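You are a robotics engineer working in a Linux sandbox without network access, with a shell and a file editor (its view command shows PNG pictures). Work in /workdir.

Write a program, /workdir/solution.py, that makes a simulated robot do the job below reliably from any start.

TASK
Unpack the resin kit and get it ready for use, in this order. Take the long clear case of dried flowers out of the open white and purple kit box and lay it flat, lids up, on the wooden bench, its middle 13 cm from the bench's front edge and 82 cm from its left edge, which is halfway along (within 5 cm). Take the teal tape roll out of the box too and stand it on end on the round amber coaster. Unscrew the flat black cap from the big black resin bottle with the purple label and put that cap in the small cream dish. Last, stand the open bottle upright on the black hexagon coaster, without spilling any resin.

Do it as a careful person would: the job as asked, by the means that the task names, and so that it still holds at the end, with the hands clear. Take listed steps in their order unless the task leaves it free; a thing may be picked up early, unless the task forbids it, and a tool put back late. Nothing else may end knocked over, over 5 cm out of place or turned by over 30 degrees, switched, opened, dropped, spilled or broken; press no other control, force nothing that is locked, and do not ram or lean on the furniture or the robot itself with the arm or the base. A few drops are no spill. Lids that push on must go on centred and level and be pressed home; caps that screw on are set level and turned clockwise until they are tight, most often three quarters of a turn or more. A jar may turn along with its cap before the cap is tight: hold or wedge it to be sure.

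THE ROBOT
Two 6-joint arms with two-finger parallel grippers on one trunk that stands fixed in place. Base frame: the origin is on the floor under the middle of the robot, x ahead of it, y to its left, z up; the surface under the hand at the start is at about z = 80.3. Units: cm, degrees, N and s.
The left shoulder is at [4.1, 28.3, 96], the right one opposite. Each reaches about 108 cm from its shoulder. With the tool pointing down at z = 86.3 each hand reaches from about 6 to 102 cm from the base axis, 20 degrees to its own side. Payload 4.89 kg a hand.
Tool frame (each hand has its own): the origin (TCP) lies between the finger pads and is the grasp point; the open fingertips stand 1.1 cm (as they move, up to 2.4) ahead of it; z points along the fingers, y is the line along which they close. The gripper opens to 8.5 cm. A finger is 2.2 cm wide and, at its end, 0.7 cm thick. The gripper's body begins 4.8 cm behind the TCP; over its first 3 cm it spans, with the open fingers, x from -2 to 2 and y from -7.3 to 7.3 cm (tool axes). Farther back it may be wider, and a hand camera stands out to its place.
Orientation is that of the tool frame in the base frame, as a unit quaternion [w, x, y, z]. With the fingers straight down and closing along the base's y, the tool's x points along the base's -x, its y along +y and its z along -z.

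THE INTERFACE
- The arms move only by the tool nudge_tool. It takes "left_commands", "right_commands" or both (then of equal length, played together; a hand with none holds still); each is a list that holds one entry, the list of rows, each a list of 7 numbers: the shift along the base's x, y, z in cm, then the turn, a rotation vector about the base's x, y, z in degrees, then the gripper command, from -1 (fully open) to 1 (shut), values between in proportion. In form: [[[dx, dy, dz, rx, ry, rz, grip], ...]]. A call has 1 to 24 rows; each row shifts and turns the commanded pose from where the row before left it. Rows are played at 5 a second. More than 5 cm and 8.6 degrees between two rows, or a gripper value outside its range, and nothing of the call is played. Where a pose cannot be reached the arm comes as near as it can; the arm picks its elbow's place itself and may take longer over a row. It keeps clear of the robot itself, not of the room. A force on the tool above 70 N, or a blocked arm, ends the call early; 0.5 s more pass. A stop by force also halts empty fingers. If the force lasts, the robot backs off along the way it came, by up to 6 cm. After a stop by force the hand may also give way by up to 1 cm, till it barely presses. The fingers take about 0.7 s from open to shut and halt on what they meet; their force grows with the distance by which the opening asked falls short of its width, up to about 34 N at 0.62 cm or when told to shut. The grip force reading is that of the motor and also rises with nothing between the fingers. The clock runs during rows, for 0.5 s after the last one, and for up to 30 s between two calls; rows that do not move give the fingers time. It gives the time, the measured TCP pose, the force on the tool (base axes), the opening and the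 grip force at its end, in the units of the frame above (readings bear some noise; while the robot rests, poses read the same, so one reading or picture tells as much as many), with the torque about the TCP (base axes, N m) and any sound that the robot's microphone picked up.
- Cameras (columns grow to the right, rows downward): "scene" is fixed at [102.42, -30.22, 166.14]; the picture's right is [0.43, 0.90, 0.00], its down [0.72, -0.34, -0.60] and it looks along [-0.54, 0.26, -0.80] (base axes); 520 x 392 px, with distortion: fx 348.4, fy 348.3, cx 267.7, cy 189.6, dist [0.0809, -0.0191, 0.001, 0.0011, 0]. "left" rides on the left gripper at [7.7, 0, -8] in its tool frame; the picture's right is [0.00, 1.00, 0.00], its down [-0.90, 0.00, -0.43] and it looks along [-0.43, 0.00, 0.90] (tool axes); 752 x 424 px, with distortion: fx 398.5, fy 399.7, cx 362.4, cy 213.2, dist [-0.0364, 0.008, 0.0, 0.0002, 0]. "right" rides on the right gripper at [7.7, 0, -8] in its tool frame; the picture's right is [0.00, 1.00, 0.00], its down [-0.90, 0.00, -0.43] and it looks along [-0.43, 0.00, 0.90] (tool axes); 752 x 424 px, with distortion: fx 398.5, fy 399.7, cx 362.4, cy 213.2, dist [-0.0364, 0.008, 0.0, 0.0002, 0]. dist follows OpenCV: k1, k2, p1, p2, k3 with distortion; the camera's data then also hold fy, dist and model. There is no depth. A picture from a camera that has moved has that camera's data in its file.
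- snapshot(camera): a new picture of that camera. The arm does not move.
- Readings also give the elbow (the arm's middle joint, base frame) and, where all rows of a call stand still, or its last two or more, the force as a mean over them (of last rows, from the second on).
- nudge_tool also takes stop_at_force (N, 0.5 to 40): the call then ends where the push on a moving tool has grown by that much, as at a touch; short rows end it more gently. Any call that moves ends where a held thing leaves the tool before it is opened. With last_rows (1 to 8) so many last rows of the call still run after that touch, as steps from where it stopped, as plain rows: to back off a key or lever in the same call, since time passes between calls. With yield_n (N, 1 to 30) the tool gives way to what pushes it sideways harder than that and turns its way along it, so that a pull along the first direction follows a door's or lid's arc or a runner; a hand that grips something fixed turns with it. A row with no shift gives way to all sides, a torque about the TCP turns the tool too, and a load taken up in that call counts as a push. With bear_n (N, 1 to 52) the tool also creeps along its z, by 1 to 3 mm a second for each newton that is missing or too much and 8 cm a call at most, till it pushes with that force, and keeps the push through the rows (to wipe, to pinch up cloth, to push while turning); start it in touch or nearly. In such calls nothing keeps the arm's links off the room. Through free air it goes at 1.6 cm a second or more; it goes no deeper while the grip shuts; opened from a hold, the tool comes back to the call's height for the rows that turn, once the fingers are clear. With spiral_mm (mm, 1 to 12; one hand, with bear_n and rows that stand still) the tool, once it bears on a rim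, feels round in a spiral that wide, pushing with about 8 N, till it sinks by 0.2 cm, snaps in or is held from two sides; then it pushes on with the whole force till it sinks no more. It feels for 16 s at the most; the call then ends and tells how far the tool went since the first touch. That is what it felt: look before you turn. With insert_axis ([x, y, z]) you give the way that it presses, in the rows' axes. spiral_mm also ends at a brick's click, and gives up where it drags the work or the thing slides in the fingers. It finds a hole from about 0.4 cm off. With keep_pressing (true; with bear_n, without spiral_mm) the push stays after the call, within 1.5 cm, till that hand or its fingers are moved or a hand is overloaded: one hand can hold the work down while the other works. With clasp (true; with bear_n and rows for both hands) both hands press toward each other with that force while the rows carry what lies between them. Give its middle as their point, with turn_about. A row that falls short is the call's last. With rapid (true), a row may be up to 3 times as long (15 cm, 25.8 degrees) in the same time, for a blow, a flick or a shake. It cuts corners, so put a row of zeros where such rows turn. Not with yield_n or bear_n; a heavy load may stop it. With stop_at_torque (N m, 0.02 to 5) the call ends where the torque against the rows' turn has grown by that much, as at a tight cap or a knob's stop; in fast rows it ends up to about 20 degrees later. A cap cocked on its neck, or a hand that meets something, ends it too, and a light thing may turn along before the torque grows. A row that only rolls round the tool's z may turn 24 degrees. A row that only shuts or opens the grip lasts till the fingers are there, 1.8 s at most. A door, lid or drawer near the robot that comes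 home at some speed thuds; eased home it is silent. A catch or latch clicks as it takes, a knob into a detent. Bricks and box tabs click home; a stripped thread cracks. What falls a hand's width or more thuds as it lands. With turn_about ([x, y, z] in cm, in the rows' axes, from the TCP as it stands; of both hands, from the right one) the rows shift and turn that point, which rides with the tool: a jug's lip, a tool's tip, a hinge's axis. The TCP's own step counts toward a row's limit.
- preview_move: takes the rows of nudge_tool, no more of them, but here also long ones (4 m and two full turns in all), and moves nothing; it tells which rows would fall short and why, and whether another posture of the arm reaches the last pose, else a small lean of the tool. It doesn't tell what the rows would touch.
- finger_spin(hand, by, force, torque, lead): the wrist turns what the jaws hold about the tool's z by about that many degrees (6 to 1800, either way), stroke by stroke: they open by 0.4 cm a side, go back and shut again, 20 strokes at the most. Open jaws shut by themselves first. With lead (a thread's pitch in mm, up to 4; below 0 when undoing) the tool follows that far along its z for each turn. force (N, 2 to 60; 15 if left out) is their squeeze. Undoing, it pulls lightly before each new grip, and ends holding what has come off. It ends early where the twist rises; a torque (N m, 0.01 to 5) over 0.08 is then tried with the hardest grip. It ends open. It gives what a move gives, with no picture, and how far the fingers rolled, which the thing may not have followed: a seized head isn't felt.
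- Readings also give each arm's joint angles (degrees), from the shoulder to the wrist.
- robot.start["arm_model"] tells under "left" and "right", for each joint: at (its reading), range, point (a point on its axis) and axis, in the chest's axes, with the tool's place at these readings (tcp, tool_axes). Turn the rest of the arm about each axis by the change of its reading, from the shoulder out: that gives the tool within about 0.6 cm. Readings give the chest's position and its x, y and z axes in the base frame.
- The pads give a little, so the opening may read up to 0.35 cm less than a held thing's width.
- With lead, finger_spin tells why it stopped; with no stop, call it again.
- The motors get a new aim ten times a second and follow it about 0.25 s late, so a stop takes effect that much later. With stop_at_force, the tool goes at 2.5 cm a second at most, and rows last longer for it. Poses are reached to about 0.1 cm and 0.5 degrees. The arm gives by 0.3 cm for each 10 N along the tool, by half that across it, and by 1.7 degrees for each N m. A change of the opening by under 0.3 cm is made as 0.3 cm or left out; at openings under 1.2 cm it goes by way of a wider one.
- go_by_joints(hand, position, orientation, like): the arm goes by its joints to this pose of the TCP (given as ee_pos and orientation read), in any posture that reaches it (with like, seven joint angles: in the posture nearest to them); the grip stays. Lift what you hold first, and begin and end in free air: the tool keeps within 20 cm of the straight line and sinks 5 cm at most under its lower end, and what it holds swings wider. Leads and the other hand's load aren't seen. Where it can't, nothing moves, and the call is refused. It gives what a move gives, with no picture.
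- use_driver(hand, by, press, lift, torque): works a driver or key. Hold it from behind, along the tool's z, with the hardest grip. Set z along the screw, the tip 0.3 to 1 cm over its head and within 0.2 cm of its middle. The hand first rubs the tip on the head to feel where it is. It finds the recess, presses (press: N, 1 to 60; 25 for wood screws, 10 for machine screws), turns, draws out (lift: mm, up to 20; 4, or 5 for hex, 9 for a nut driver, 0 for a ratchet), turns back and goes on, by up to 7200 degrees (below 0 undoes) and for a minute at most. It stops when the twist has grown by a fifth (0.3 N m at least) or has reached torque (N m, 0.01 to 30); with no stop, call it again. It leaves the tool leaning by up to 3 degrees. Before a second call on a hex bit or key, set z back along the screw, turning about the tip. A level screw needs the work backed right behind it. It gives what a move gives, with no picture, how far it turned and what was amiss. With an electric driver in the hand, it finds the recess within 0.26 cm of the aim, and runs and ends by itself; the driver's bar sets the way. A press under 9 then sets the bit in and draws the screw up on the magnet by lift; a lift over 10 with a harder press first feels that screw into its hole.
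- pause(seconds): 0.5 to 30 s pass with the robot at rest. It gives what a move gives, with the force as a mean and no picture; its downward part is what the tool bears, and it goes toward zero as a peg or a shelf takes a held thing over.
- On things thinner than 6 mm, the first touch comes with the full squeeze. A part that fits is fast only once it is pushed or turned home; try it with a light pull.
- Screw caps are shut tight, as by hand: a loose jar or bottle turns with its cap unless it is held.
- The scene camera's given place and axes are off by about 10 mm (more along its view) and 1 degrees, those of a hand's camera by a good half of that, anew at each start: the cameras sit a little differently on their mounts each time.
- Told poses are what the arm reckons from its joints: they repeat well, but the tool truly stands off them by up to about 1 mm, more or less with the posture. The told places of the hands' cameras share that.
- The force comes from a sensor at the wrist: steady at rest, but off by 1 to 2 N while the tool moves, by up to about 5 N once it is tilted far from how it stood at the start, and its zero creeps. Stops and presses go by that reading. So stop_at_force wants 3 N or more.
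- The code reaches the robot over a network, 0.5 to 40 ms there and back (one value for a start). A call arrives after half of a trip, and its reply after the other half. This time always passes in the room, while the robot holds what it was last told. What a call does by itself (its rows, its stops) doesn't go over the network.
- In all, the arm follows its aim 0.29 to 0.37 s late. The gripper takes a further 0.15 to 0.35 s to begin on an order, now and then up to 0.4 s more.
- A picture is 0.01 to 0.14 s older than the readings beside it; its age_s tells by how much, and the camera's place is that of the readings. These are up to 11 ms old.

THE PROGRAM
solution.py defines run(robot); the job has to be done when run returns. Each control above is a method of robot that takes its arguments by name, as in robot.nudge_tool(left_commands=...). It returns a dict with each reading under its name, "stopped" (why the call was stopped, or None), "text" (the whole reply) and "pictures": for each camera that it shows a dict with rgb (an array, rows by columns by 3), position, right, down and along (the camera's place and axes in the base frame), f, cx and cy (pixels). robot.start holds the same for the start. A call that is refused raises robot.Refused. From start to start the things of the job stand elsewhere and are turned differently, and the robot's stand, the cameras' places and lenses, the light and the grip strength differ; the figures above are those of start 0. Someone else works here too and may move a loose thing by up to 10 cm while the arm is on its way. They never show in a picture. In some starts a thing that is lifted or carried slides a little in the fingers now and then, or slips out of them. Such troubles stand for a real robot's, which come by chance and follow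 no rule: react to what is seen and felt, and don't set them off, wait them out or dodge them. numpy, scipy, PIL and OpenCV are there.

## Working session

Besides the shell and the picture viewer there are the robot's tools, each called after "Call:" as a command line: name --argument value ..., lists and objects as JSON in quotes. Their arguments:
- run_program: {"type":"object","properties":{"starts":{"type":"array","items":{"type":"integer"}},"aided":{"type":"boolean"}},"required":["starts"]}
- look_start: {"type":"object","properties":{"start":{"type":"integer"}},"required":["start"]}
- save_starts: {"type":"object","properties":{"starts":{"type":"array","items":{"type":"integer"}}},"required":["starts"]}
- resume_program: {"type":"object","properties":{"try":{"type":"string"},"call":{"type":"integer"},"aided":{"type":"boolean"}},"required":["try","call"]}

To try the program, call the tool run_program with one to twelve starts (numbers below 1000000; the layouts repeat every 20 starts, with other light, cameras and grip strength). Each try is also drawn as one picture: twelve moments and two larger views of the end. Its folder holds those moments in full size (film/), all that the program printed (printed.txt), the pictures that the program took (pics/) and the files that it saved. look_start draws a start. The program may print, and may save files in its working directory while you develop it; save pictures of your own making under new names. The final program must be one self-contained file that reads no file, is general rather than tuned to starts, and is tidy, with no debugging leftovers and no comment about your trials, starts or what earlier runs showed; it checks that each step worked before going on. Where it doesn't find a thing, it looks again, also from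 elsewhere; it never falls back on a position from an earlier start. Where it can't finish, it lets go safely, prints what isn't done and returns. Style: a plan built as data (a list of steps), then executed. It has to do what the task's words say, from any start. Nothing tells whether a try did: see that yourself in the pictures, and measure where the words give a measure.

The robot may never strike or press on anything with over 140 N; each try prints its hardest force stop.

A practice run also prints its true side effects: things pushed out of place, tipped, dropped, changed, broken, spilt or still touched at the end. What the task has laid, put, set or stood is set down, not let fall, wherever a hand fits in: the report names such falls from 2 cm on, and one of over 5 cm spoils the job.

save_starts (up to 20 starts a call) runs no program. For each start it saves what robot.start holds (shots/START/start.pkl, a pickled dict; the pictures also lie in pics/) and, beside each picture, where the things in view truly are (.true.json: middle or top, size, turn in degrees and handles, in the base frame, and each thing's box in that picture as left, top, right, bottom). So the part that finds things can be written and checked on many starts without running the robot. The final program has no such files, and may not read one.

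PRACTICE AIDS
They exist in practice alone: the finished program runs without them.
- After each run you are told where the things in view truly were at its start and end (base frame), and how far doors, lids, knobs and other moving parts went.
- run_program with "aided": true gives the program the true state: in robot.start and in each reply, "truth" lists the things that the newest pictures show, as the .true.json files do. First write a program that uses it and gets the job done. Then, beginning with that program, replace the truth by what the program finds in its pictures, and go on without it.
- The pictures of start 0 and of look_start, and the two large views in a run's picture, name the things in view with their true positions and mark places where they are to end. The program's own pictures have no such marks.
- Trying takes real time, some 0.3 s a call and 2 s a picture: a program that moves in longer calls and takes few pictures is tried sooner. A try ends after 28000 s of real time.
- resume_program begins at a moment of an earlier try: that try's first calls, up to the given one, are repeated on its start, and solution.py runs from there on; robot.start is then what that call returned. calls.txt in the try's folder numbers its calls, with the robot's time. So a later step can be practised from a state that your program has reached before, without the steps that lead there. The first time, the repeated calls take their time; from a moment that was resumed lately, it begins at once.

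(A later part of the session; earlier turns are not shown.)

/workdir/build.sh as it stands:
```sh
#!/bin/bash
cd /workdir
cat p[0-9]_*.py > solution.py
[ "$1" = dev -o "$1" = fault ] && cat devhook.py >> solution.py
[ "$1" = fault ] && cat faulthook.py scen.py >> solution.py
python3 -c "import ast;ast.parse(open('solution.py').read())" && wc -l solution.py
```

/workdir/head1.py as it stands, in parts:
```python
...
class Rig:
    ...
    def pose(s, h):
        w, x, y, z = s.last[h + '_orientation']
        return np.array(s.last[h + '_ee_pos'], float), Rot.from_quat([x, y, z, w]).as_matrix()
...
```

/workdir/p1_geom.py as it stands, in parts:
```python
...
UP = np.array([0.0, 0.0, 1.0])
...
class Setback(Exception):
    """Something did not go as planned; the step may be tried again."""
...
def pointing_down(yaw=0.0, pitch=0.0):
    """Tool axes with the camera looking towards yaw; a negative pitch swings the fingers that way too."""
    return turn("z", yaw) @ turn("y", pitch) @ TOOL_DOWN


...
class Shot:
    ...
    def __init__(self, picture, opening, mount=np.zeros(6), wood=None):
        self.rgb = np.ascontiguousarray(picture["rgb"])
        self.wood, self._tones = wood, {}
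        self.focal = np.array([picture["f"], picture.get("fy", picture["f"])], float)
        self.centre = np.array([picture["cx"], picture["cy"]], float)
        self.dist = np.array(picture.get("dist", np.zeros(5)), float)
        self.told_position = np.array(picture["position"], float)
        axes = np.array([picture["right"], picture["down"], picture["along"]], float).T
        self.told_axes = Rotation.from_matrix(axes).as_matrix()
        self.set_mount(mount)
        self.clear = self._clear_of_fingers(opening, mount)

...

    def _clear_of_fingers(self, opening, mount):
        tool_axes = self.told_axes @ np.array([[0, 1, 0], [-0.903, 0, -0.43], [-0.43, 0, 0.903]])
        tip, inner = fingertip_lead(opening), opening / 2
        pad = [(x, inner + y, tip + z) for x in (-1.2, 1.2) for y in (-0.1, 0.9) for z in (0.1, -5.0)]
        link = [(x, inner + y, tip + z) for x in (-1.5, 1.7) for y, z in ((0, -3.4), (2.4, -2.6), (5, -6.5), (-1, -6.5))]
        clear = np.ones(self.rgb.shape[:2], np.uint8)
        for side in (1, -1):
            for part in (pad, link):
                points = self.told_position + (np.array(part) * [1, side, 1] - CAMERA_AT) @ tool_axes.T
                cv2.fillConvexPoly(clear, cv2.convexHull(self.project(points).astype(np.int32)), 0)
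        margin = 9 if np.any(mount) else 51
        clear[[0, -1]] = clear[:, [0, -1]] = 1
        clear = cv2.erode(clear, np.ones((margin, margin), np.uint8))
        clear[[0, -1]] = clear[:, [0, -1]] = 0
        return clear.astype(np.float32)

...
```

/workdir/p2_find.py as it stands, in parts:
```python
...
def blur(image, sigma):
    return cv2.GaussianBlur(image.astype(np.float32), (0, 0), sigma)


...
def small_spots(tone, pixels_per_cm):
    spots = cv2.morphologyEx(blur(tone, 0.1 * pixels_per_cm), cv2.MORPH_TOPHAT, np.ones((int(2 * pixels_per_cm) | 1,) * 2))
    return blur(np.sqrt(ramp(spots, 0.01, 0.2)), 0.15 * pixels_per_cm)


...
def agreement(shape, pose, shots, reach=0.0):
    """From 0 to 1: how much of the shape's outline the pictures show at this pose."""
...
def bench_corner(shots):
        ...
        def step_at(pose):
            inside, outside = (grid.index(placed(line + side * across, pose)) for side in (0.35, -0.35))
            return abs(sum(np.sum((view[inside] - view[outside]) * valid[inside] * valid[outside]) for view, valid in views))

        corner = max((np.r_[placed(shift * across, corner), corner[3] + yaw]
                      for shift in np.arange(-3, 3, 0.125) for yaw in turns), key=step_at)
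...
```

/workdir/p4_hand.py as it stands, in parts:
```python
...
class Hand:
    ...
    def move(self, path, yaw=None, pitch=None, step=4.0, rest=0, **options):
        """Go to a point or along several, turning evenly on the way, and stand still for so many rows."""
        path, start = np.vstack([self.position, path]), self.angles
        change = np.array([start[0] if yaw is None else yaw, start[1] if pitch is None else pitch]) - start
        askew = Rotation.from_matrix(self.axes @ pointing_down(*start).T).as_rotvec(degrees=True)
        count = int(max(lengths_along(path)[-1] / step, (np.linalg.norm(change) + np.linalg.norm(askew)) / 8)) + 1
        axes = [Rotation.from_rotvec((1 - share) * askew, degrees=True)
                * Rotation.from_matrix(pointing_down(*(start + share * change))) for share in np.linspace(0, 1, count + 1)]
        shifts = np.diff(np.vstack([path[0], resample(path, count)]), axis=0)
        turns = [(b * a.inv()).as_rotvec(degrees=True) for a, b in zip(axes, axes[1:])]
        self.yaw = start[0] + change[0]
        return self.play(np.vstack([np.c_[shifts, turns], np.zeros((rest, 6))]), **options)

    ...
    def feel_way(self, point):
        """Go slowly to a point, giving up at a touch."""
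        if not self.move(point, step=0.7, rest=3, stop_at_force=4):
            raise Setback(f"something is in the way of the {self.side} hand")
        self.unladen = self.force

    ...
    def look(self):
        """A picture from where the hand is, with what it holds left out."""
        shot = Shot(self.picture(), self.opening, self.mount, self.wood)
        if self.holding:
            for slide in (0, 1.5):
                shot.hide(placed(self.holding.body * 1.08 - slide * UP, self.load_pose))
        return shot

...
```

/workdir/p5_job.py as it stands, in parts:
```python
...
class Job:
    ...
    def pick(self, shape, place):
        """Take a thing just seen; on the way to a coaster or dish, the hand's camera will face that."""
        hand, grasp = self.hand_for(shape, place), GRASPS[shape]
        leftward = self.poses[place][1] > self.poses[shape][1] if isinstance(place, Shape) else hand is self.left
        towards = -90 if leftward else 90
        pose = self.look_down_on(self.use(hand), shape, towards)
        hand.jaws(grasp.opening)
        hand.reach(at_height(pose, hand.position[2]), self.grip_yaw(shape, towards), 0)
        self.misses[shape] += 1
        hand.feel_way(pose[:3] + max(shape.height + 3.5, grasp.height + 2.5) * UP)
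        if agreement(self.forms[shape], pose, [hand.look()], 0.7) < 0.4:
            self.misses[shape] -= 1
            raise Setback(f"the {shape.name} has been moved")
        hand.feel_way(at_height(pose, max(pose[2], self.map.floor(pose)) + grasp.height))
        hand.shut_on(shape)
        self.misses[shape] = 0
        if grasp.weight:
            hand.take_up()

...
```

```bash
cd /workdir && python3 - <<'EOF'
def sub(f,a,b):
    s=open(f).read(); assert s.count(a)==1,(f,a); open(f,'w').write(s.replace(a,b))
sub('p1_geom.py',"""        link = [(x, inner + y, tip + z) for x in (-1.5, 1.7) for y, z in ((0, -3.4), (2.4, -2.6), (5, -6.5), (-1, -6.5))]
""","""        link = [(x, inner + y, tip + z) for x in (-1.5, 1.7)
                for y, z in ((0, -3.4), (2.4, -2.6), (5, -6.5), (-1, -6.5))]
""")
sub('p1_geom.py',"self._clear_of_fingers(opening, mount)","self._clear_of_fingers(opening, margin=9 if np.any(mount) else 51)")
sub('p1_geom.py',"def _clear_of_fingers(self, opening, mount):","def _clear_of_fingers(self, opening, margin):")
sub('p1_geom.py',"        margin = 9 if np.any(mount) else 51\n","")
sub('p2_find.py',"""    spots = cv2.morphologyEx(blur(tone, 0.1 * pixels_per_cm), cv2.MORPH_TOPHAT, np.ones((int(2 * pixels_per_cm) | 1,) * 2))
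""","""    square = np.ones((int(2 * pixels_per_cm) | 1,) * 2)
    spots = cv2.morphologyEx(blur(tone, 0.1 * pixels_per_cm), cv2.MORPH_TOPHAT, square)
""")
sub('p2_find.py',"""            return abs(sum(np.sum((view[inside] - view[outside]) * valid[inside] * valid[outside]) for view, valid in views))
""","""            return abs(sum(np.sum((view[inside] - view[outside]) * valid[inside] * valid[outside])
                           for view, valid in views))
""")
sub('p4_hand.py',"""                * Rotation.from_matrix(pointing_down(*(start + share * change))) for share in np.linspace(0, 1, count + 1)]
""","""                * Rotation.from_matrix(pointing_down(*(start + share * change)))
                for share in np.linspace(0, 1, count + 1)]
""")
sub('p5_job.py',"""        self.misses[shape] += 1
        hand.feel_way(pose[:3] + max(shape.height + 3.5, grasp.height + 2.5) * UP)
        if agreement(self.forms[shape], pose, [hand.look()], 0.7) < 0.4:
            self.misses[shape] -= 1
            raise Setback(f"the {shape.name} has been moved")
""","""        self.misses[shape] += 1
        hand.feel_way(pose[:3] + max(shape.height + 3.5, grasp.height + 2.5) * UP)
        if agreement(self.forms[shape], pose, [hand.look()], 0.7) < 0.4:
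            self.misses[shape] = 0
            raise Setback(f"the {shape.name} has been moved")
""")
EOF
./build.sh; cp solution.py sol_final_a.py
```

```text
1280 solution.py
```

Call:
run_program --starts '[100,101,102,103,104,105,106,107,108,109]'

```text
start 100: the program ran to its end; ended at 505 s after 274 calls; force stops 0; side effects: none; picture: runs/022_start100/film.png
truly, at the start (base frame, cm): dried flower case middle [74.6, -4.7, 85.9], turned -90.0 degrees; craft bench top [43.5, -20.0, 80.0], turned -90.0 degrees; teal tape roll middle [77.0, 5.0, 85.2], turned -90.0 degrees; amber resin coaster middle [34.7, 22.3, 80.3], turned -8.0 degrees; black resin bottle middle [78.2, -32.0, 86.0], turned -105.0 degrees; cream trinket dish middle [35.0, -31.0, 81.0], turned -178.0 degrees; black hexagon coaster middle [44.9, 1.2, 80.3], turned 59.0 degrees; flat black cap middle [78.2, -32.0, 91.4], turned -105.0 degrees; key ring middle [67.1, -33.0, 81.0], turned 50.0 degrees; gold jump ring middle [66.2, -37.2, 80.4], turned -90.0 degrees; key ring middle [66.8, -32.6, 80.8], turned -20.0 degrees; key ring middle [66.4, -32.3, 80.5], turned -90.0 degrees; oblong bezel frame middle [69.5, -32.0, 81.3], turned 150.0 degrees; large zip bag middle [68.5, -37.7, 80.5]; zip bag middle [70.7, -32.3, 80.9]; hexagon bezel frame middle [71.9, -32.8, 80.8], turned 170.0 degrees
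truly, at the end (base frame, cm): dried flower case middle [44.0, -20.0, 80.5], turned -90.0 degrees; craft bench top [43.5, -20.0, 80.0], turned -90.0 degrees; teal tape roll middle [34.9, 22.3, 83.1], turned -62.0 degrees; amber resin coaster middle [34.7, 22.3, 80.3], turned -8.0 degrees; black resin bottle middle [45.0, 1.2, 86.3], turned -95.0 degrees; cream trinket dish middle [35.3, -31.1, 81.0], turned -177.0 degrees; black hexagon coaster middle [44.9, 1.2, 80.3], turned 59.0 degrees; deep paperweight mould middle [61.0, -55.5, 81.0], turned -90.0 degrees; bookmark mould middle [60.5, -66.0, 80.3], turned -86.0 degrees; flat black cap middle [35.5, -31.2, 81.5], turned -63.0 degrees; square tile mould middle [67.5, -56.0, 80.4], turned -96.0 degrees; red blossom lid middle [42.6, -25.3, 81.1], turned to -0.0 degrees (shut 0.0, open 100.0); blue wiping cloth middle [69.3, 49.8, 80.3], its own corners [[60.1, 57.7, 80.3], [61.3, 41.1, 80.4], [78.0, 42.1, 80.3], [76.8, 58.7, 80.3]], 100% lying open; pink sprig lid middle [45.5, -25.3, 81.1], turned to -0.0 degrees (shut 0.0, open 100.0); dried red blossom middle [42.7, -25.2, 80.3], turned 34.0 degrees; dried pink sprig middle [45.4, -25.2, 80.3], turned 107.0 degrees
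truly, parts that move: pink blossom lid turns from 0 (shut) to 100 (open) degrees: -0 at the start, -0 to -0 on the way, -0 at the end; blue blossom lid turns from 0 (shut) to 100 (open) degrees: -0 at the start, -0 to -0 on the way, -0 at the end; white blossom lid turns from 0 (shut) to 100 (open) degrees: -0 at the start, -0 to -0 on the way, 0 at the end; purple sprig lid turns from 0 (shut) to 100 (open) degrees: -0 at the start, -0 to -0 on the way, -0 at the end; yellow sprig lid turns from 0 (shut) to 100 (open) degrees: -0 at the start, -0 to -0 on the way, -0 at the end; red blossom lid turns from 0 (shut) to 100 (open) degrees: -0 at the start, -0 to -0 on the way, -0 at the end; pink sprig lid turns from 0 (shut) to 100 (open) degrees: -0 at the start, -0 to -0 on the way, -0 at the end; purple blossom lid turns from 0 (shut) to 100 (open) degrees: -0 at the start, -0 to -0 on the way, -0 at the end
stand the tape roll on the amber coaster: the tape roll is not between the fingers
All done.

start 101: the program ran to its end; ended at 491 s after 266 calls; force stops 0; side effects: none; picture: runs/022_start101/film.png
truly, at the start (base frame, cm): dried flower case middle [79.6, -4.7, 85.9], turned -90.0 degrees; craft bench top [48.5, -20.0, 80.0], turned -90.0 degrees; teal tape roll middle [82.0, 5.0, 85.2], turned -90.0 degrees; amber resin coaster middle [52.2, 38.2, 80.3], turned -65.0 degrees; black resin bottle middle [83.2, -32.0, 86.0], turned -105.0 degrees; cream trinket dish middle [48.4, -69.7, 81.0], turned 119.0 degrees; black hexagon coaster middle [59.1, -15.3, 80.5], turned 91.0 degrees; small powder brush middle [71.8, 28.5, 80.4], turned -85.0 degrees; white blossom lid middle [78.1, -3.7, 86.5], turned to -0.0 degrees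 (shut 0.0, open 100.0); dried white blossom middle [78.1, -3.8, 85.7], turned 154.0 degrees; dried leaf middle [78.4, -3.5, 85.5], turned -43.0 degrees; yellow blossom lid middle [78.1, -5.8, 86.5], turned to -0.0 degrees (shut 0.0, open 100.0); warm mica box lid middle [82.5, 3.0, 82.8], turned to -0.0 degrees (shut 0.0, open 165.0); dried yellow blossom middle [78.1, -6.0, 85.7], turned 25.0 degrees; dried leaf middle [78.4, -5.6, 85.5], turned -37.0 degrees; lamp box lid middle [79.4, -4.7, 85.3], turned to -0.0 degrees (shut 0.0, open 165.0)
truly, at the end (base frame, cm): dried flower case middle [49.1, -19.6, 80.5], turned -90.0 degrees; craft bench top [48.5, -20.0, 80.0], turned -90.0 degrees; teal tape roll middle [52.3, 38.2, 83.1], turned -83.0 degrees; amber resin coaster middle [52.2, 38.2, 80.3], turned -65.0 degrees; black resin bottle middle [58.8, -15.5, 86.5], turned -95.0 degrees; cream trinket dish middle [48.5, -69.7, 81.0], turned 119.0 degrees; black hexagon coaster middle [59.1, -15.3, 80.5], turned 92.0 degrees; flat black cap middle [48.6, -69.8, 81.5], turned -67.0 degrees; deep paperweight mould middle [66.0, -55.5, 81.0], turned -90.0 degrees; bookmark mould middle [65.5, -66.0, 80.3], turned -86.0 degrees; red blossom lid middle [47.6, -24.9, 81.1], turned to -0.0 degrees (shut 0.0, open 100.0)
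truly, parts that move: white blossom lid turns from 0 (shut) to 100 (open) degrees: -0 at the start, -0 to -0 on the way, 0 at the end; yellow blossom lid turns from 0 (shut) to 100 (open) degrees: -0 at the start, -0 to 0.1 on the way, 0 at the end; warm mica box lid turns from 0 (shut) to 165 (open) degrees: -0 at the start, -0 to -0 on the way, -0 at the end; lamp box lid turns from 0 (shut) to 165 (open) degrees: -0 at the start, -0 to -0 on the way, -0 at the end; red sprig lid turns from 0 (shut) to 100 (open) degrees: -0 at the start, -0 to -0 on the way, -0 at the end; red blossom lid turns from 0 (shut) to 100 (open) degrees: -0 at the start, -0 to -0 on the way, -0 at the end; pink blossom lid turns from 0 (shut) to 100 (open) degrees: -0 at the start, -0 to -0 on the way, -0 at the end; blue blossom lid turns from 0 (shut) to 100 (open) degrees: -0 at the start, -0 to -0 on the way, -0 at the end
stand the tape roll on the amber coaster: the tape roll is not between the fingers
All done.

start 102: the program ran to its end; ended at 452 s after 237 calls; force stops 0; side effects: none; picture: runs/022_start102/film.png
truly, at the start (base frame, cm): dried flower case middle [74.6, 5.3, 85.9], turned -90.0 degrees; craft bench top [43.5, -10.0, 80.0], turned -90.0 degrees; teal tape roll middle [77.0, 15.0, 85.2], turned -90.0 degrees; amber resin coaster middle [53.5, 37.9, 80.3], turned -6.0 degrees; black resin bottle middle [78.2, -22.0, 86.0], turned -105.0 degrees; cream trinket dish middle [48.9, -56.2, 81.0], turned -66.0 degrees; black hexagon coaster middle [48.7, 11.1, 80.3], turned 94.0 degrees; flat black cap middle [78.2, -22.0, 91.4], turned -105.0 degrees; pink blossom lid middle [73.1, 10.6, 86.5], turned to -0.0 degrees (shut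 0.0, open 100.0); dried pink blossom middle [73.3, 10.5, 85.7], turned 132.0 degrees; key ring middle [67.1, -23.0, 81.0], turned 50.0 degrees; key ring middle [66.8, -22.6, 80.8], turned -20.0 degrees; blue blossom lid middle [73.1, 8.5, 86.5], turned to -0.0 degrees (shut 0.0, open 100.0); key ring middle [66.4, -22.3, 80.5], turned -90.0 degrees; purple sprig lid middle [76.1, 10.6, 86.5], turned to -0.0 degrees (shut 0.0, open 100.0); oblong bezel frame middle [69.5, -22.0, 81.3], turned 150.0 degrees
truly, at the end (base frame, cm): dried flower case middle [44.0, -10.1, 80.5], turned -90.0 degrees; craft bench top [43.5, -10.0, 80.0], turned -90.0 degrees; teal tape roll middle [53.7, 37.9, 83.1], turned -83.0 degrees; amber resin coaster middle [53.5, 37.9, 80.3], turned -6.0 degrees; black resin bottle middle [48.7, 11.0, 86.3], turned -94.0 degrees; cream trinket dish middle [48.6, -56.1, 81.0], turned -66.0 degrees; black hexagon coaster middle [48.7, 11.1, 80.3], turned 94.0 degrees; flat black cap middle [48.5, -56.0, 81.5], turned -69.0 degrees; bookmark mould middle [60.5, -56.0, 80.3], turned -86.0 degrees; deep paperweight mould middle [61.0, -45.5, 81.0], turned -90.0 degrees; tweezers leaf middle [58.7, -74.8, 80.3], turned to -0.0 degrees (shut 0.0, open 5.0); steel tweezers middle [59.3, -76.0, 80.3], turned -90.0 degrees; square tile mould middle [67.5, -46.0, 80.4], turned -96.0 degrees; round coaster mould middle [69.5, -57.0, 80.5], turned -90.0 degrees; blue wiping cloth middle [69.3, 59.8, 80.3], its own corners [[60.1, 67.7, 80.3], [61.3, 51.1, 80.4], [78.0, 52.1, 80.3], [76.8, 68.7, 80.3]], 100% lying open; wooden stirring stick middle [63.5, -75.0, 80.1], turned -78.0 degrees
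truly, parts that move: pink blossom lid turns from 0 (shut) to 100 (open) degrees: -0 at the start, -0 to -0 on the way, -0 at the end; blue blossom lid turns from 0 (shut) to 100 (open) degrees: -0 at the start, -0 to -0 on the way, -0 at the end; purple sprig lid turns from 0 (shut) to 100 (open) degrees: -0 at the start, -0 to -0 on the way, -0 at the end; yellow sprig lid turns from 0 (shut) to 100 (open) degrees: -0 at the start, -0 to -0 on the way, -0 at the end; white blossom lid turns from 0 (shut) to 100 (open) degrees: -0 at the start, -0 to -0 on the way, 0 at the end; yellow blossom lid turns from 0 (shut) to 100 (open) degrees: -0 at the start, -0 to -0 on the way, 0 at the end; purple blossom lid turns from 0 (shut) to 100 (open) degrees: -0 at the start, -0 to -0 on the way, -0 at the end; red blossom lid turns from 0 (shut) to 100 (open) degrees: -0 at the start, -0 to -0 on the way, -0 at the end
All done.

start 103: the program ran to its end; ended at 483 s after 245 calls; force stops 0; side effects: none; picture: runs/022_start103/film.png
truly, at the start (base frame, cm): dried flower case middle [74.6, 0.3, 85.9], turned -90.0 degrees; craft bench top [43.5, -15.0, 80.0], turned -90.0 degrees; teal tape roll middle [77.0, 10.0, 85.2], turned -90.0 degrees; amber resin coaster middle [48.7, 46.6, 80.3], turned -43.0 degrees; black resin bottle middle [78.2, -27.0, 86.0], turned -105.0 degrees; cream trinket dish middle [52.2, -42.8, 81.0], turned -44.0 degrees; black hexagon coaster middle [44.3, 3.8, 80.3], turned -128.0 degrees; small powder brush middle [63.8, 33.5, 80.4], turned -85.0 degrees; pink blossom lid middle [73.1, 5.6, 86.5], turned to -0.0 degrees (shut 0.0, open 100.0); dried pink blossom middle [73.3, 5.5, 85.7], turned 132.0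 degrees; blue blossom lid middle [73.1, 3.5, 86.5], turned to -0.0 degrees (shut 0.0, open 100.0); purple sprig lid middle [76.1, 5.6, 86.5], turned to -0.0 degrees (shut 0.0, open 100.0); dried leaf middle [73.4, 3.7, 85.5], turned -65.0 degrees; dried blue blossom middle [73.1, 3.3, 85.7], turned -95.0 degrees; dried purple sprig middle [75.9, 5.5, 85.7], turned 6.0 degrees; dried leaf middle [75.9, 5.5, 85.5], turned -21.0 degrees
truly, at the end (base frame, cm): dried flower case middle [44.1, -15.1, 80.5], turned -90.0 degrees; craft bench top [43.5, -15.0, 80.0], turned -90.0 degrees; teal tape roll middle [48.7, 46.6, 83.1], turned -90.0 degrees; amber resin coaster middle [48.7, 46.6, 80.3], turned -43.0 degrees; black resin bottle middle [44.6, 3.8, 86.3], turned -91.0 degrees; cream trinket dish middle [51.9, -42.7, 81.0], turned -43.0 degrees; black hexagon coaster middle [44.3, 3.8, 80.3], turned -128.0 degrees; flat black cap middle [51.8, -42.6, 81.5], turned -58.0 degrees; deep paperweight mould middle [61.0, -50.5, 81.0], turned -90.0 degrees; bookmark mould middle [60.5, -61.0, 80.3], turned -86.0 degrees; square tile mould middle [67.5, -51.0, 80.4], turned -96.0 degrees; blue wiping cloth middle [69.3, 54.8, 80.3], its own corners [[60.1, 62.7, 80.3], [61.3, 46.1, 80.4], [78.0, 47.1, 80.3], [76.8, 63.7, 80.3]], 100% lying open; round coaster mould middle [69.5, -62.0, 80.5], turned -90.0 degrees; tweezers leaf middle [58.7, -79.8, 80.3], turned to -0.0 degrees (shut 0.0, open 5.0); steel tweezers middle [59.3, -81.0, 80.3], turned -90.0 degrees
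truly, parts that move: pink blossom lid turns from 0 (shut) to 100 (open) degrees: -0 at the start, -0 to -0 on the way, -0 at the end; blue blossom lid turns from 0 (shut) to 100 (open) degrees: -0 at the start, -0 to -0 on the way, -0 at the end; purple sprig lid turns from 0 (shut) to 100 (open) degrees: -0 at the start, -0 to -0 on the way, -0 at the end; lamp box lid turns from 0 (shut) to 165 (open) degrees: -0 at the start, -0 to -0 on the way, -0 at the end; yellow sprig lid turns from 0 (shut) to 100 (open) degrees: -0 at the start, -0 to -0 on the way, -0 at the end; white blossom lid turns from 0 (shut) to 100 (open) degrees: -0 at the start, -0 to -0 on the way, 0 at the end; yellow blossom lid turns from 0 (shut) to 100 (open) degrees: -0 at the start, -0 to -0 on the way, 0 at the end; purple blossom lid turns from 0 (shut) to 100 (open) degrees: -0 at the start, -0 to -0 on the way, -0 at the end
All done.

start 104: the program ran to its end; ended at 452 s after 243 calls; force stops 0; side effects: none; picture: runs/022_start104/film.png
truly, at the start (base frame, cm): dried flower case middle [79.6, -4.7, 85.9], turned -90.0 degrees; craft bench top [48.5, -20.0, 80.0], turned -90.0 degrees; teal tape roll middle [82.0, 5.0, 85.2], turned -90.0 degrees; amber resin coaster middle [57.2, 38.3, 80.3], turned 53.0 degrees; black resin bottle middle [83.2, -32.0, 86.0], turned -105.0 degrees; cream trinket dish middle [41.9, -33.2, 81.0], turned -69.0 degrees; black hexagon coaster middle [49.4, 20.0, 80.3], turned 126.0 degrees; flat black cap middle [83.2, -32.0, 91.4], turned -105.0 degrees; key ring middle [72.1, -33.0, 81.0], turned 50.0 degrees; key ring middle [71.8, -32.6, 80.8], turned -20.0 degrees; key ring middle [71.4, -32.3, 80.5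], turned -90.0 degrees; oblong bezel frame middle [74.5, -32.0, 81.3], turned 150.0 degrees; teardrop bezel frame middle [75.0, -28.8, 80.8], turned -11.0 degrees; oval bezel tray middle [74.9, -29.1, 80.5], turned -8.0 degrees; zip bag middle [75.7, -32.3, 80.9]; large zip bag middle [73.5, -37.7, 80.5]
truly, at the end (base frame, cm): dried flower case middle [49.2, -20.4, 80.5], turned -90.0 degrees; craft bench top [48.5, -20.0, 80.0], turned -90.0 degrees; teal tape roll middle [57.3, 38.4, 83.1], turned -90.0 degrees; amber resin coaster middle [57.2, 38.3, 80.3], turned 53.0 degrees; black resin bottle middle [49.6, 19.8, 86.3], turned -95.0 degrees; cream trinket dish middle [42.3, -33.3, 81.0], turned -67.0 degrees; black hexagon coaster middle [49.4, 20.0, 80.3], turned 126.0 degrees; flat black cap middle [42.5, -33.4, 81.5], turned -67.0 degrees; deep paperweight mould middle [66.0, -55.5, 81.0], turned -90.0 degrees; bookmark mould middle [65.5, -66.0, 80.3], turned -86.0 degrees; red blossom lid middle [47.7, -25.7, 81.1], turned to -0.0 degrees (shut 0.0, open 100.0); pink sprig lid middle [50.6, -25.7, 81.1], turned to -0.0 degrees (shut 0.0, open 100.0); dried red blossom middle [47.8, -25.7, 80.3], turned 33.0 degrees
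truly, parts that move: pink blossom lid turns from 0 (shut) to 100 (open) degrees: -0 at the start, -0 to -0 on the way, -0 at the end; blue blossom lid turns from 0 (shut) to 100 (open) degrees: -0 at the start, -0 to -0 on the way, -0 at the end; purple sprig lid turns from 0 (shut) to 100 (open) degrees: -0 at the start, -0 to -0 on the way, -0 at the end; white blossom lid turns from 0 (shut) to 100 (open) degrees: -0 at the start, -0 to -0 on the way, 0 at the end; yellow sprig lid turns from 0 (shut) to 100 (open) degrees: -0 at the start, -0 to -0 on the way, -0 at the end; yellow blossom lid turns from 0 (shut) to 100 (open) degrees: -0 at the start, -0 to -0 on the way, 0 at the end; red blossom lid turns from 0 (shut) to 100 (open) degrees: -0 at the start, -0 to -0 on the way, -0 at the end; purple blossom lid turns from 0 (shut) to 100 (open) degrees: -0 at the start, -0 to -0 on the way, -0 at the end
All done.

start 105: the program ran to its end; ended at 487 s after 261 calls; force stops 0; side effects: none; picture: runs/022_start105/film.png
truly, at the start (base frame, cm): dried flower case middle [79.6, 5.3, 85.9], turned -90.0 degrees; craft bench top [48.5, -10.0, 80.0], turned -90.0 degrees; teal tape roll middle [82.0, 15.0, 85.2], turned -90.0 degrees; amber resin coaster middle [43.0, 39.6, 80.3], turned -176.0 degrees; black resin bottle middle [83.2, -22.0, 86.0], turned -105.0 degrees; cream trinket dish middle [52.0, -54.0, 81.0], turned 161.0 degrees; black hexagon coaster middle [46.0, 10.9, 80.3], turned -131.0 degrees; small powder brush middle [71.8, 38.5, 80.4], turned -85.0 degrees; pink blossom lid middle [78.1, 10.6, 86.5], turned to -0.0 degrees (shut 0.0, open 100.0); dried pink blossom middle [78.3, 10.5, 85.7], turned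 132.0 degrees; flat black cap middle [83.2, -22.0, 91.4], turned -105.0 degrees; blue blossom lid middle [78.1, 8.5, 86.5], turned to -0.0 degrees (shut 0.0, open 100.0); purple sprig lid middle [81.1, 10.6, 86.5], turned to -0.0 degrees (shut 0.0, open 100.0); dried leaf middle [78.4, 8.7, 85.5], turned -65.0 degrees; dried blue blossom middle [78.1, 8.3, 85.7], turned -95.0 degrees; dried purple sprig middle [80.9, 10.5, 85.7], turned 6.0 degrees
truly, at the end (base frame, cm): dried flower case middle [49.1, -10.1, 80.5], turned -90.0 degrees; craft bench top [48.5, -10.0, 80.0], turned -90.0 degrees; teal tape roll middle [43.2, 39.7, 83.1], turned 171.0 degrees; amber resin coaster middle [43.0, 39.6, 80.3], turned -176.0 degrees; black resin bottle middle [46.2, 10.9, 86.3], turned -96.0 degrees; cream trinket dish middle [51.6, -54.0, 81.0], turned 162.0 degrees; black hexagon coaster middle [46.0, 10.9, 80.3], turned -131.0 degrees; flat black cap middle [51.4, -54.0, 81.5], turned -71.0 degrees; bookmark mould middle [65.5, -56.0, 80.3], turned -86.0 degrees; deep paperweight mould middle [66.0, -45.5, 81.0], turned -90.0 degrees; tweezers leaf middle [63.7, -74.8, 80.3], turned to -0.0 degrees (shut 0.0, open 5.0); steel tweezers middle [64.3, -76.0, 80.3], turned -90.0 degrees
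truly, parts that move: pink blossom lid turns from 0 (shut) to 100 (open) degrees: -0 at the start, -0 to -0 on the way, -0 at the end; blue blossom lid turns from 0 (shut) to 100 (open) degrees: -0 at the start, -0 to -0 on the way, -0 at the end; purple sprig lid turns from 0 (shut) to 100 (open) degrees: -0 at the start, -0 to -0 on the way, -0 at the end; white blossom lid turns from 0 (shut) to 100 (open) degrees: -0 at the start, -0 to -0 on the way, 0 at the end; tweezers leaf turns from 0 (shut) to 5 (open) degrees: -0 at the start, -0 to -0 on the way, -0 at the end; yellow sprig lid turns from 0 (shut) to 100 (open) degrees: -0 at the start, -0 to -0 on the way, -0 at the end; yellow blossom lid turns from 0 (shut) to 100 (open) degrees: -0 at the start, -0 to -0 on the way, 0 at the end; purple blossom lid turns from 0 (shut) to 100 (open) degrees: -0 at the start, -0 to -0 on the way, -0 at the end
stand the tape roll on the amber coaster: the tape roll is not between the fingers
All done.

start 106: the program ran to its end; ended at 443 s after 236 calls; force stops 0; side effects: none; picture: runs/022_start106/film.png
truly, at the start (base frame, cm): dried flower case middle [79.6, 0.3, 85.9], turned -90.0 degrees; craft bench top [48.5, -15.0, 80.0], turned -90.0 degrees; teal tape roll middle [82.0, 10.0, 85.2], turned -90.0 degrees; amber resin coaster middle [53.9, 36.0, 80.3], turned 77.0 degrees; black resin bottle middle [83.2, -27.0, 86.0], turned -105.0 degrees; cream trinket dish middle [48.8, -41.5, 81.0], turned 179.0 degrees; black hexagon coaster middle [55.5, 0.4, 80.3], turned 1.0 degrees; pink blossom lid middle [78.1, 5.6, 86.5], turned to -0.0 degrees (shut 0.0, open 100.0); dried pink blossom middle [78.3, 5.5, 85.7], turned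 132.0 degrees; purple sprig lid middle [81.1, 5.6, 86.5], turned to -0.0 degrees (shut 0.0, open 100.0); dried blue blossom middle [78.1, 3.3, 85.7], turned -95.0 degrees; dried leaf middle [78.4, 3.7, 85.5], turned -65.0 degrees; dried purple sprig middle [80.9, 5.5, 85.7], turned 6.0 degrees; dried leaf middle [80.9, 5.5, 85.5], turned -21.0 degrees; white blossom lid middle [78.1, 1.3, 86.5], turned to -0.0 degrees (shut 0.0, open 100.0); small powder brush middle [77.5, 29.8, 80.4], turned -85.0 degrees
truly, at the end (base frame, cm): dried flower case middle [48.9, -15.6, 80.5], turned -89.0 degrees; craft bench top [48.5, -15.0, 80.0], turned -90.0 degrees; teal tape roll middle [54.1, 36.1, 83.1], turned -90.0 degrees; amber resin coaster middle [53.9, 36.0, 80.3], turned 77.0 degrees; black resin bottle middle [55.6, 0.4, 86.3], turned -94.0 degrees; cream trinket dish middle [48.9, -41.6, 81.0], turned 179.0 degrees; black hexagon coaster middle [55.5, 0.4, 80.3], turned 1.0 degrees; flat black cap middle [48.9, -41.7, 81.5], turned -69.0 degrees; deep paperweight mould middle [66.0, -50.5, 81.0], turned -90.0 degrees; bookmark mould middle [65.5, -61.0, 80.3], turned -86.0 degrees
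truly, parts that move: pink blossom lid turns from 0 (shut) to 100 (open) degrees: -0 at the start, -0 to -0 on the way, -0 at the end; purple sprig lid turns from 0 (shut) to 100 (open) degrees: -0 at the start, -0 to -0 on the way, -0 at the end; white blossom lid turns from 0 (shut) to 100 (open) degrees: -0 at the start, -0 to -0 on the way, -0 at the end; blue blossom lid turns from 0 (shut) to 100 (open) degrees: -0 at the start, -0 to -0 on the way, -0 at the end; lamp box lid turns from 0 (shut) to 165 (open) degrees: -0 at the start, -0 to -0 on the way, -0 at the end; warm mica box lid turns from 0 (shut) to 165 (open) degrees: -0 at the start, -0 to -0 on the way, -0 at the end; yellow sprig lid turns from 0 (shut) to 100 (open) degrees: -0 at the start, -0 to -0 on the way, -0 at the end; yellow blossom lid turns from 0 (shut) to 100 (open) degrees: -0 at the start, -0 to -0 on the way, -0 at the end
All done.

start 107: the program ran to its end; ended at 507 s after 273 calls; force stops 0; side effects: none; picture: runs/022_start107/film.png
truly, at the start (base frame, cm): dried flower case middle [84.6, 5.3, 85.9], turned -90.0 degrees; craft bench top [53.5, -10.0, 80.0], turned -90.0 degrees; teal tape roll middle [87.0, 15.0, 85.2], turned -90.0 degrees; amber resin coaster middle [45.9, 38.2, 80.3], turned -36.0 degrees; black resin bottle middle [88.2, -22.0, 86.0], turned -105.0 degrees; cream trinket dish middle [50.4, -31.1, 81.0], turned -115.0 degrees; black hexagon coaster middle [51.5, 6.7, 80.3], turned -40.0 degrees; flat black cap middle [88.2, -22.0, 91.4], turned -105.0 degrees; key ring middle [77.1, -23.0, 81.0], turned 50.0 degrees; key ring middle [76.8, -22.6, 80.8], turned -20.0 degrees; key ring middle [76.4, -22.3, 80.5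], turned -90.0 degrees; oblong bezel frame middle [79.5, -22.0, 81.3], turned 150.0 degrees; teardrop bezel frame middle [80.0, -18.8, 80.8], turned -11.0 degrees; large zip bag middle [78.5, -27.7, 80.5]; oval bezel tray middle [79.9, -19.1, 80.5], turned -8.0 degrees; zip bag middle [80.8, -22.3, 80.9]
truly, at the end (base frame, cm): dried flower case middle [54.0, -10.3, 80.5], turned -90.0 degrees; craft bench top [53.5, -10.0, 80.0], turned -90.0 degrees; teal tape roll middle [46.0, 38.2, 83.1], turned -82.0 degrees; amber resin coaster middle [45.9, 38.2, 80.3], turned -36.0 degrees; black resin bottle middle [51.6, 6.8, 86.3], turned -95.0 degrees; cream trinket dish middle [50.6, -31.2, 81.0], turned -114.0 degrees; black hexagon coaster middle [51.5, 6.7, 80.3], turned -40.0 degrees; flat black cap middle [50.8, -31.2, 81.5], turned -49.0 degrees; bookmark mould middle [70.5, -56.0, 80.3], turned -86.0 degrees
truly, parts that move: pink blossom lid turns from 0 (shut) to 100 (open) degrees: -0 at the start, -0 to -0 on the way, -0 at the end; blue blossom lid turns from 0 (shut) to 100 (open) degrees: -0 at the start, -0 to -0 on the way, -0 at the end; white blossom lid turns from 0 (shut) to 100 (open) degrees: -0 at the start, -0 to -0 on the way, 0 at the end; lamp box lid turns from 0 (shut) to 165 (open) degrees: -0 at the start, -0 to -0 on the way, -0 at the end; pink sprig lid turns from 0 (shut) to 100 (open) degrees: -0 at the start, -0 to -0 on the way, -0 at the end; warm mica box lid turns from 0 (shut) to 165 (open) degrees: -0 at the start, -0 to -0 on the way, -0 at the end; yellow blossom lid turns from 0 (shut) to 100 (open) degrees: -0 at the start, -0 to 0.1 on the way, 0 at the end; purple sprig lid turns from 0 (shut) to 100 (open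) degrees: -0 at the start, -0 to -0 on the way, -0 at the end
stand the tape roll on the amber coaster: the tape roll is not between the fingers
put the cap in the cream dish: the cap is not between the fingers
All done.

start 108: the program ran to its end; ended at 463 s after 238 calls; force stops 0; side effects: none; picture: runs/022_start108/film.png
truly, at the start (base frame, cm): dried flower case middle [79.6, -4.7, 85.9], turned -90.0 degrees; craft bench top [48.5, -20.0, 80.0], turned -90.0 degrees; teal tape roll middle [82.0, 5.0, 85.2], turned -90.0 degrees; amber resin coaster middle [45.3, 14.6, 80.3], turned -66.0 degrees; black resin bottle middle [83.2, -32.0, 86.0], turned -105.0 degrees; cream trinket dish middle [43.9, -61.4, 81.0], turned 115.0 degrees; black hexagon coaster middle [41.7, -2.4, 80.3], turned -99.0 degrees; flat black cap middle [83.2, -32.0, 91.4], turned -105.0 degrees; gold jump ring middle [71.2, -37.2, 80.4], turned -90.0 degrees; gold jump ring middle [72.1, -37.6, 80.4], turned -40.0 degrees; gold jump ring middle [70.8, -36.4, 80.4], turned 60.0 degrees; key ring middle [72.1, -33.0, 81.0], turned 50.0 degrees; large zip bag middle [73.5, -37.7, 80.5]; gold jump ring middle [70.9, -35.4, 80.4], turned 109.0 degrees; gold jump ring middle [73.0, -37.4, 80.4], turned 10.0 degrees; oblong bezel frame middle [74.5, -32.0, 81.3], turned 150.0 degrees
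truly, at the end (base frame, cm): dried flower case middle [49.1, -19.9, 80.5], turned -90.0 degrees; craft bench top [48.5, -20.0, 80.0], turned -90.0 degrees; teal tape roll middle [45.4, 14.7, 83.1], turned -90.0 degrees; amber resin coaster middle [45.3, 14.6, 80.3], turned -66.0 degrees; black resin bottle middle [41.9, -2.3, 86.3], turned -94.0 degrees; cream trinket dish middle [44.1, -61.5, 81.0], turned 115.0 degrees; black hexagon coaster middle [41.7, -2.4, 80.3], turned -99.0 degrees; flat black cap middle [44.2, -61.7, 81.5], turned -69.0 degrees; deep paperweight mould middle [66.0, -55.5, 81.0], turned -90.0 degrees; bookmark mould middle [65.5, -66.0, 80.3], turned -86.0 degrees; red blossom lid middle [47.6, -25.2, 81.1], turned to -0.0 degrees (shut 0.0, open 100.0); pink sprig lid middle [50.6, -25.2, 81.1], turned to -0.0 degrees (shut 0.0, open 100.0); dried red blossom middle [47.8, -25.2, 80.3], turned 33.0 degrees
truly, parts that move: pink blossom lid turns from 0 (shut) to 100 (open) degrees: -0 at the start, -0 to -0 on the way, -0 at the end; blue blossom lid turns from 0 (shut) to 100 (open) degrees: -0 at the start, -0 to -0 on the way, -0 at the end; white blossom lid turns from 0 (shut) to 100 (open) degrees: -0 at the start, -0 to -0 on the way, 0 at the end; lamp box lid turns from 0 (shut) to 165 (open) degrees: -0 at the start, -0 to -0 on the way, -0 at the end; teal sprig lid turns from 0 (shut) to 100 (open) degrees: -0 at the start, -0 to -0 on the way, 0 at the end; warm mica box lid turns from 0 (shut) to 165 (open) degrees: -0 at the start, -0 to -0 on the way, -0 at the end; purple blossom lid turns from 0 (shut) to 100 (open) degrees: -0 at the start, -0 to -0 on the way, -0 at the end; purple sprig lid turns from 0 (shut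) to 100 (open) degrees: -0 at the start, -0 to -0 on the way, -0 at the end
All done.

start 109: the program ran to its end; ended at 498 s after 255 calls; force stops 0; side effects: none; picture: runs/022_start109/film.png
truly, at the start (base frame, cm): dried flower case middle [74.6, -4.7, 85.9], turned -90.0 degrees; craft bench top [43.5, -20.0, 80.0], turned -90.0 degrees; teal tape roll middle [77.0, 5.0, 85.2], turned -90.0 degrees; amber resin coaster middle [48.3, 2.0, 80.3], turned -82.0 degrees; black resin bottle middle [78.2, -32.0, 86.0], turned -105.0 degrees; cream trinket dish middle [50.7, -35.4, 81.0], turned 71.0 degrees; black hexagon coaster middle [42.2, 11.7, 80.3], turned -1.0 degrees; pink blossom lid middle [73.1, 0.6, 86.5], turned to -0.0 degrees (shut 0.0, open 100.0); dried pink blossom middle [73.3, 0.5, 85.7], turned 132.0 degrees; blue blossom lid middle [73.1, -1.5, 86.5], turned to -0.0 degrees (shut 0.0, open 100.0); dried blue blossom middle [73.1, -1.7, 85.7], turned -95.0 degrees; dried leaf middle [73.4, -1.3, 85.5], turned -65.0 degrees; white blossom lid middle [73.1, -3.7, 86.5], turned to -0.0 degrees (shut 0.0, open 100.0); purple sprig lid middle [76.1, 0.6, 86.5], turned to -0.0 degrees (shut 0.0, open 100.0); dried white blossom middle [73.1, -3.8, 85.7], turned 154.0 degrees; dried purple sprig middle [75.9, 0.5, 85.7], turned 6.0 degrees
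truly, at the end (base frame, cm): dried flower case middle [43.9, -20.1, 80.5], turned -90.0 degrees; craft bench top [43.5, -20.0, 80.0], turned -90.0 degrees; teal tape roll middle [48.3, 2.0, 83.1], turned -90.0 degrees; amber resin coaster middle [48.3, 2.0, 80.3], turned -82.0 degrees; black resin bottle middle [42.4, 11.8, 86.3], turned -94.0 degrees; cream trinket dish middle [50.9, -35.6, 81.0], turned 72.0 degrees; black hexagon coaster middle [42.2, 11.7, 80.3], turned -1.0 degrees; deep paperweight mould middle [61.0, -55.5, 81.0], turned -90.0 degrees; flat black cap middle [50.9, -35.8, 81.5], turned -58.0 degrees; bookmark mould middle [60.5, -66.0, 80.3], turned -86.0 degrees; square tile mould middle [67.5, -56.0, 80.4], turned -96.0 degrees; red blossom lid middle [42.4, -25.4, 81.1], turned to -0.0 degrees (shut 0.0, open 100.0); blue wiping cloth middle [69.3, 49.8, 80.3], its own corners [[60.1, 57.7, 80.3], [61.3, 41.1, 80.4], [78.0, 42.1, 80.3], [76.8, 58.7, 80.3]], 100% lying open; pink sprig lid middle [45.3, -25.4, 81.1], turned to -0.0 degrees (shut 0.0, open 100.0); dried red blossom middle [42.6, -25.4, 80.3], turned 33.0 degrees; dried leaf middle [42.6, -25.4, 80.2], turned -43.0 degrees
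truly, parts that move: pink blossom lid turns from 0 (shut) to 100 (open) degrees: -0 at the start, -0 to -0 on the way, -0 at the end; blue blossom lid turns from 0 (shut) to 100 (open) degrees: -0 at the start, -0 to -0 on the way, -0 at the end; white blossom lid turns from 0 (shut) to 100 (open) degrees: -0 at the start, -0 to -0 on the way, 0 at the end; purple sprig lid turns from 0 (shut) to 100 (open) degrees: -0 at the start, -0 to -0 on the way, -0 at the end; yellow sprig lid turns from 0 (shut) to 100 (open) degrees: -0 at the start, -0 to -0 on the way, -0 at the end; red blossom lid turns from 0 (shut) to 100 (open) degrees: -0 at the start, -0 to -0 on the way, -0 at the end; pink sprig lid turns from 0 (shut) to 100 (open) degrees: -0 at the start, -0 to -0 on the way, -0 at the end; purple blossom lid turns from 0 (shut) to 100 (open) degrees: -0 at the start, -0 to -0 on the way, -0 at the end
All done.
```

```bash
cd /workdir; ls; ls runs | tail -20; cmp solution.py sol_final_a.py && echo same; wc -l solution.py
```

```text
aided1.py
aided2_body.py
base.py
build.sh
dev.py
devhook.py
faulthook.py
head1.py
kin.py
lg.sh
logfix.py
m.py
mont.py
mounts.pkl
p1_geom.py
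p2_find.py
p3_map.py
p4_hand.py
p5_job.py
pics
runs
scen.py
shots
sn.py
sol_dev_011.py
sol_final_a.py
solution.py
st.py
start0
sv.py
t_b2.py
t_bench.py
t_c.py
t_cal.py
t_cap.py
t_cap2.py
t_cap3.py
t_cap3v.py
t_cap4.py
t_cap5.py
t_col.py
t_d.py
t_exp.py
t_find.py
t_map.py
t_occ.py
t_over.py
t_pick.py
t_prof.py
t_route.py
t_route2.py
t_share.py
tab.py
tri.py
view
020_start0
020_start12
020_start13
020_start4
021_start13
021_start15
021_start16
021_start17
021_start18
021_start4
022_start100
022_start101
022_start102
022_start103
022_start104
022_start105
022_start106
022_start107
022_start108
022_start109
same
1280 solution.py
```

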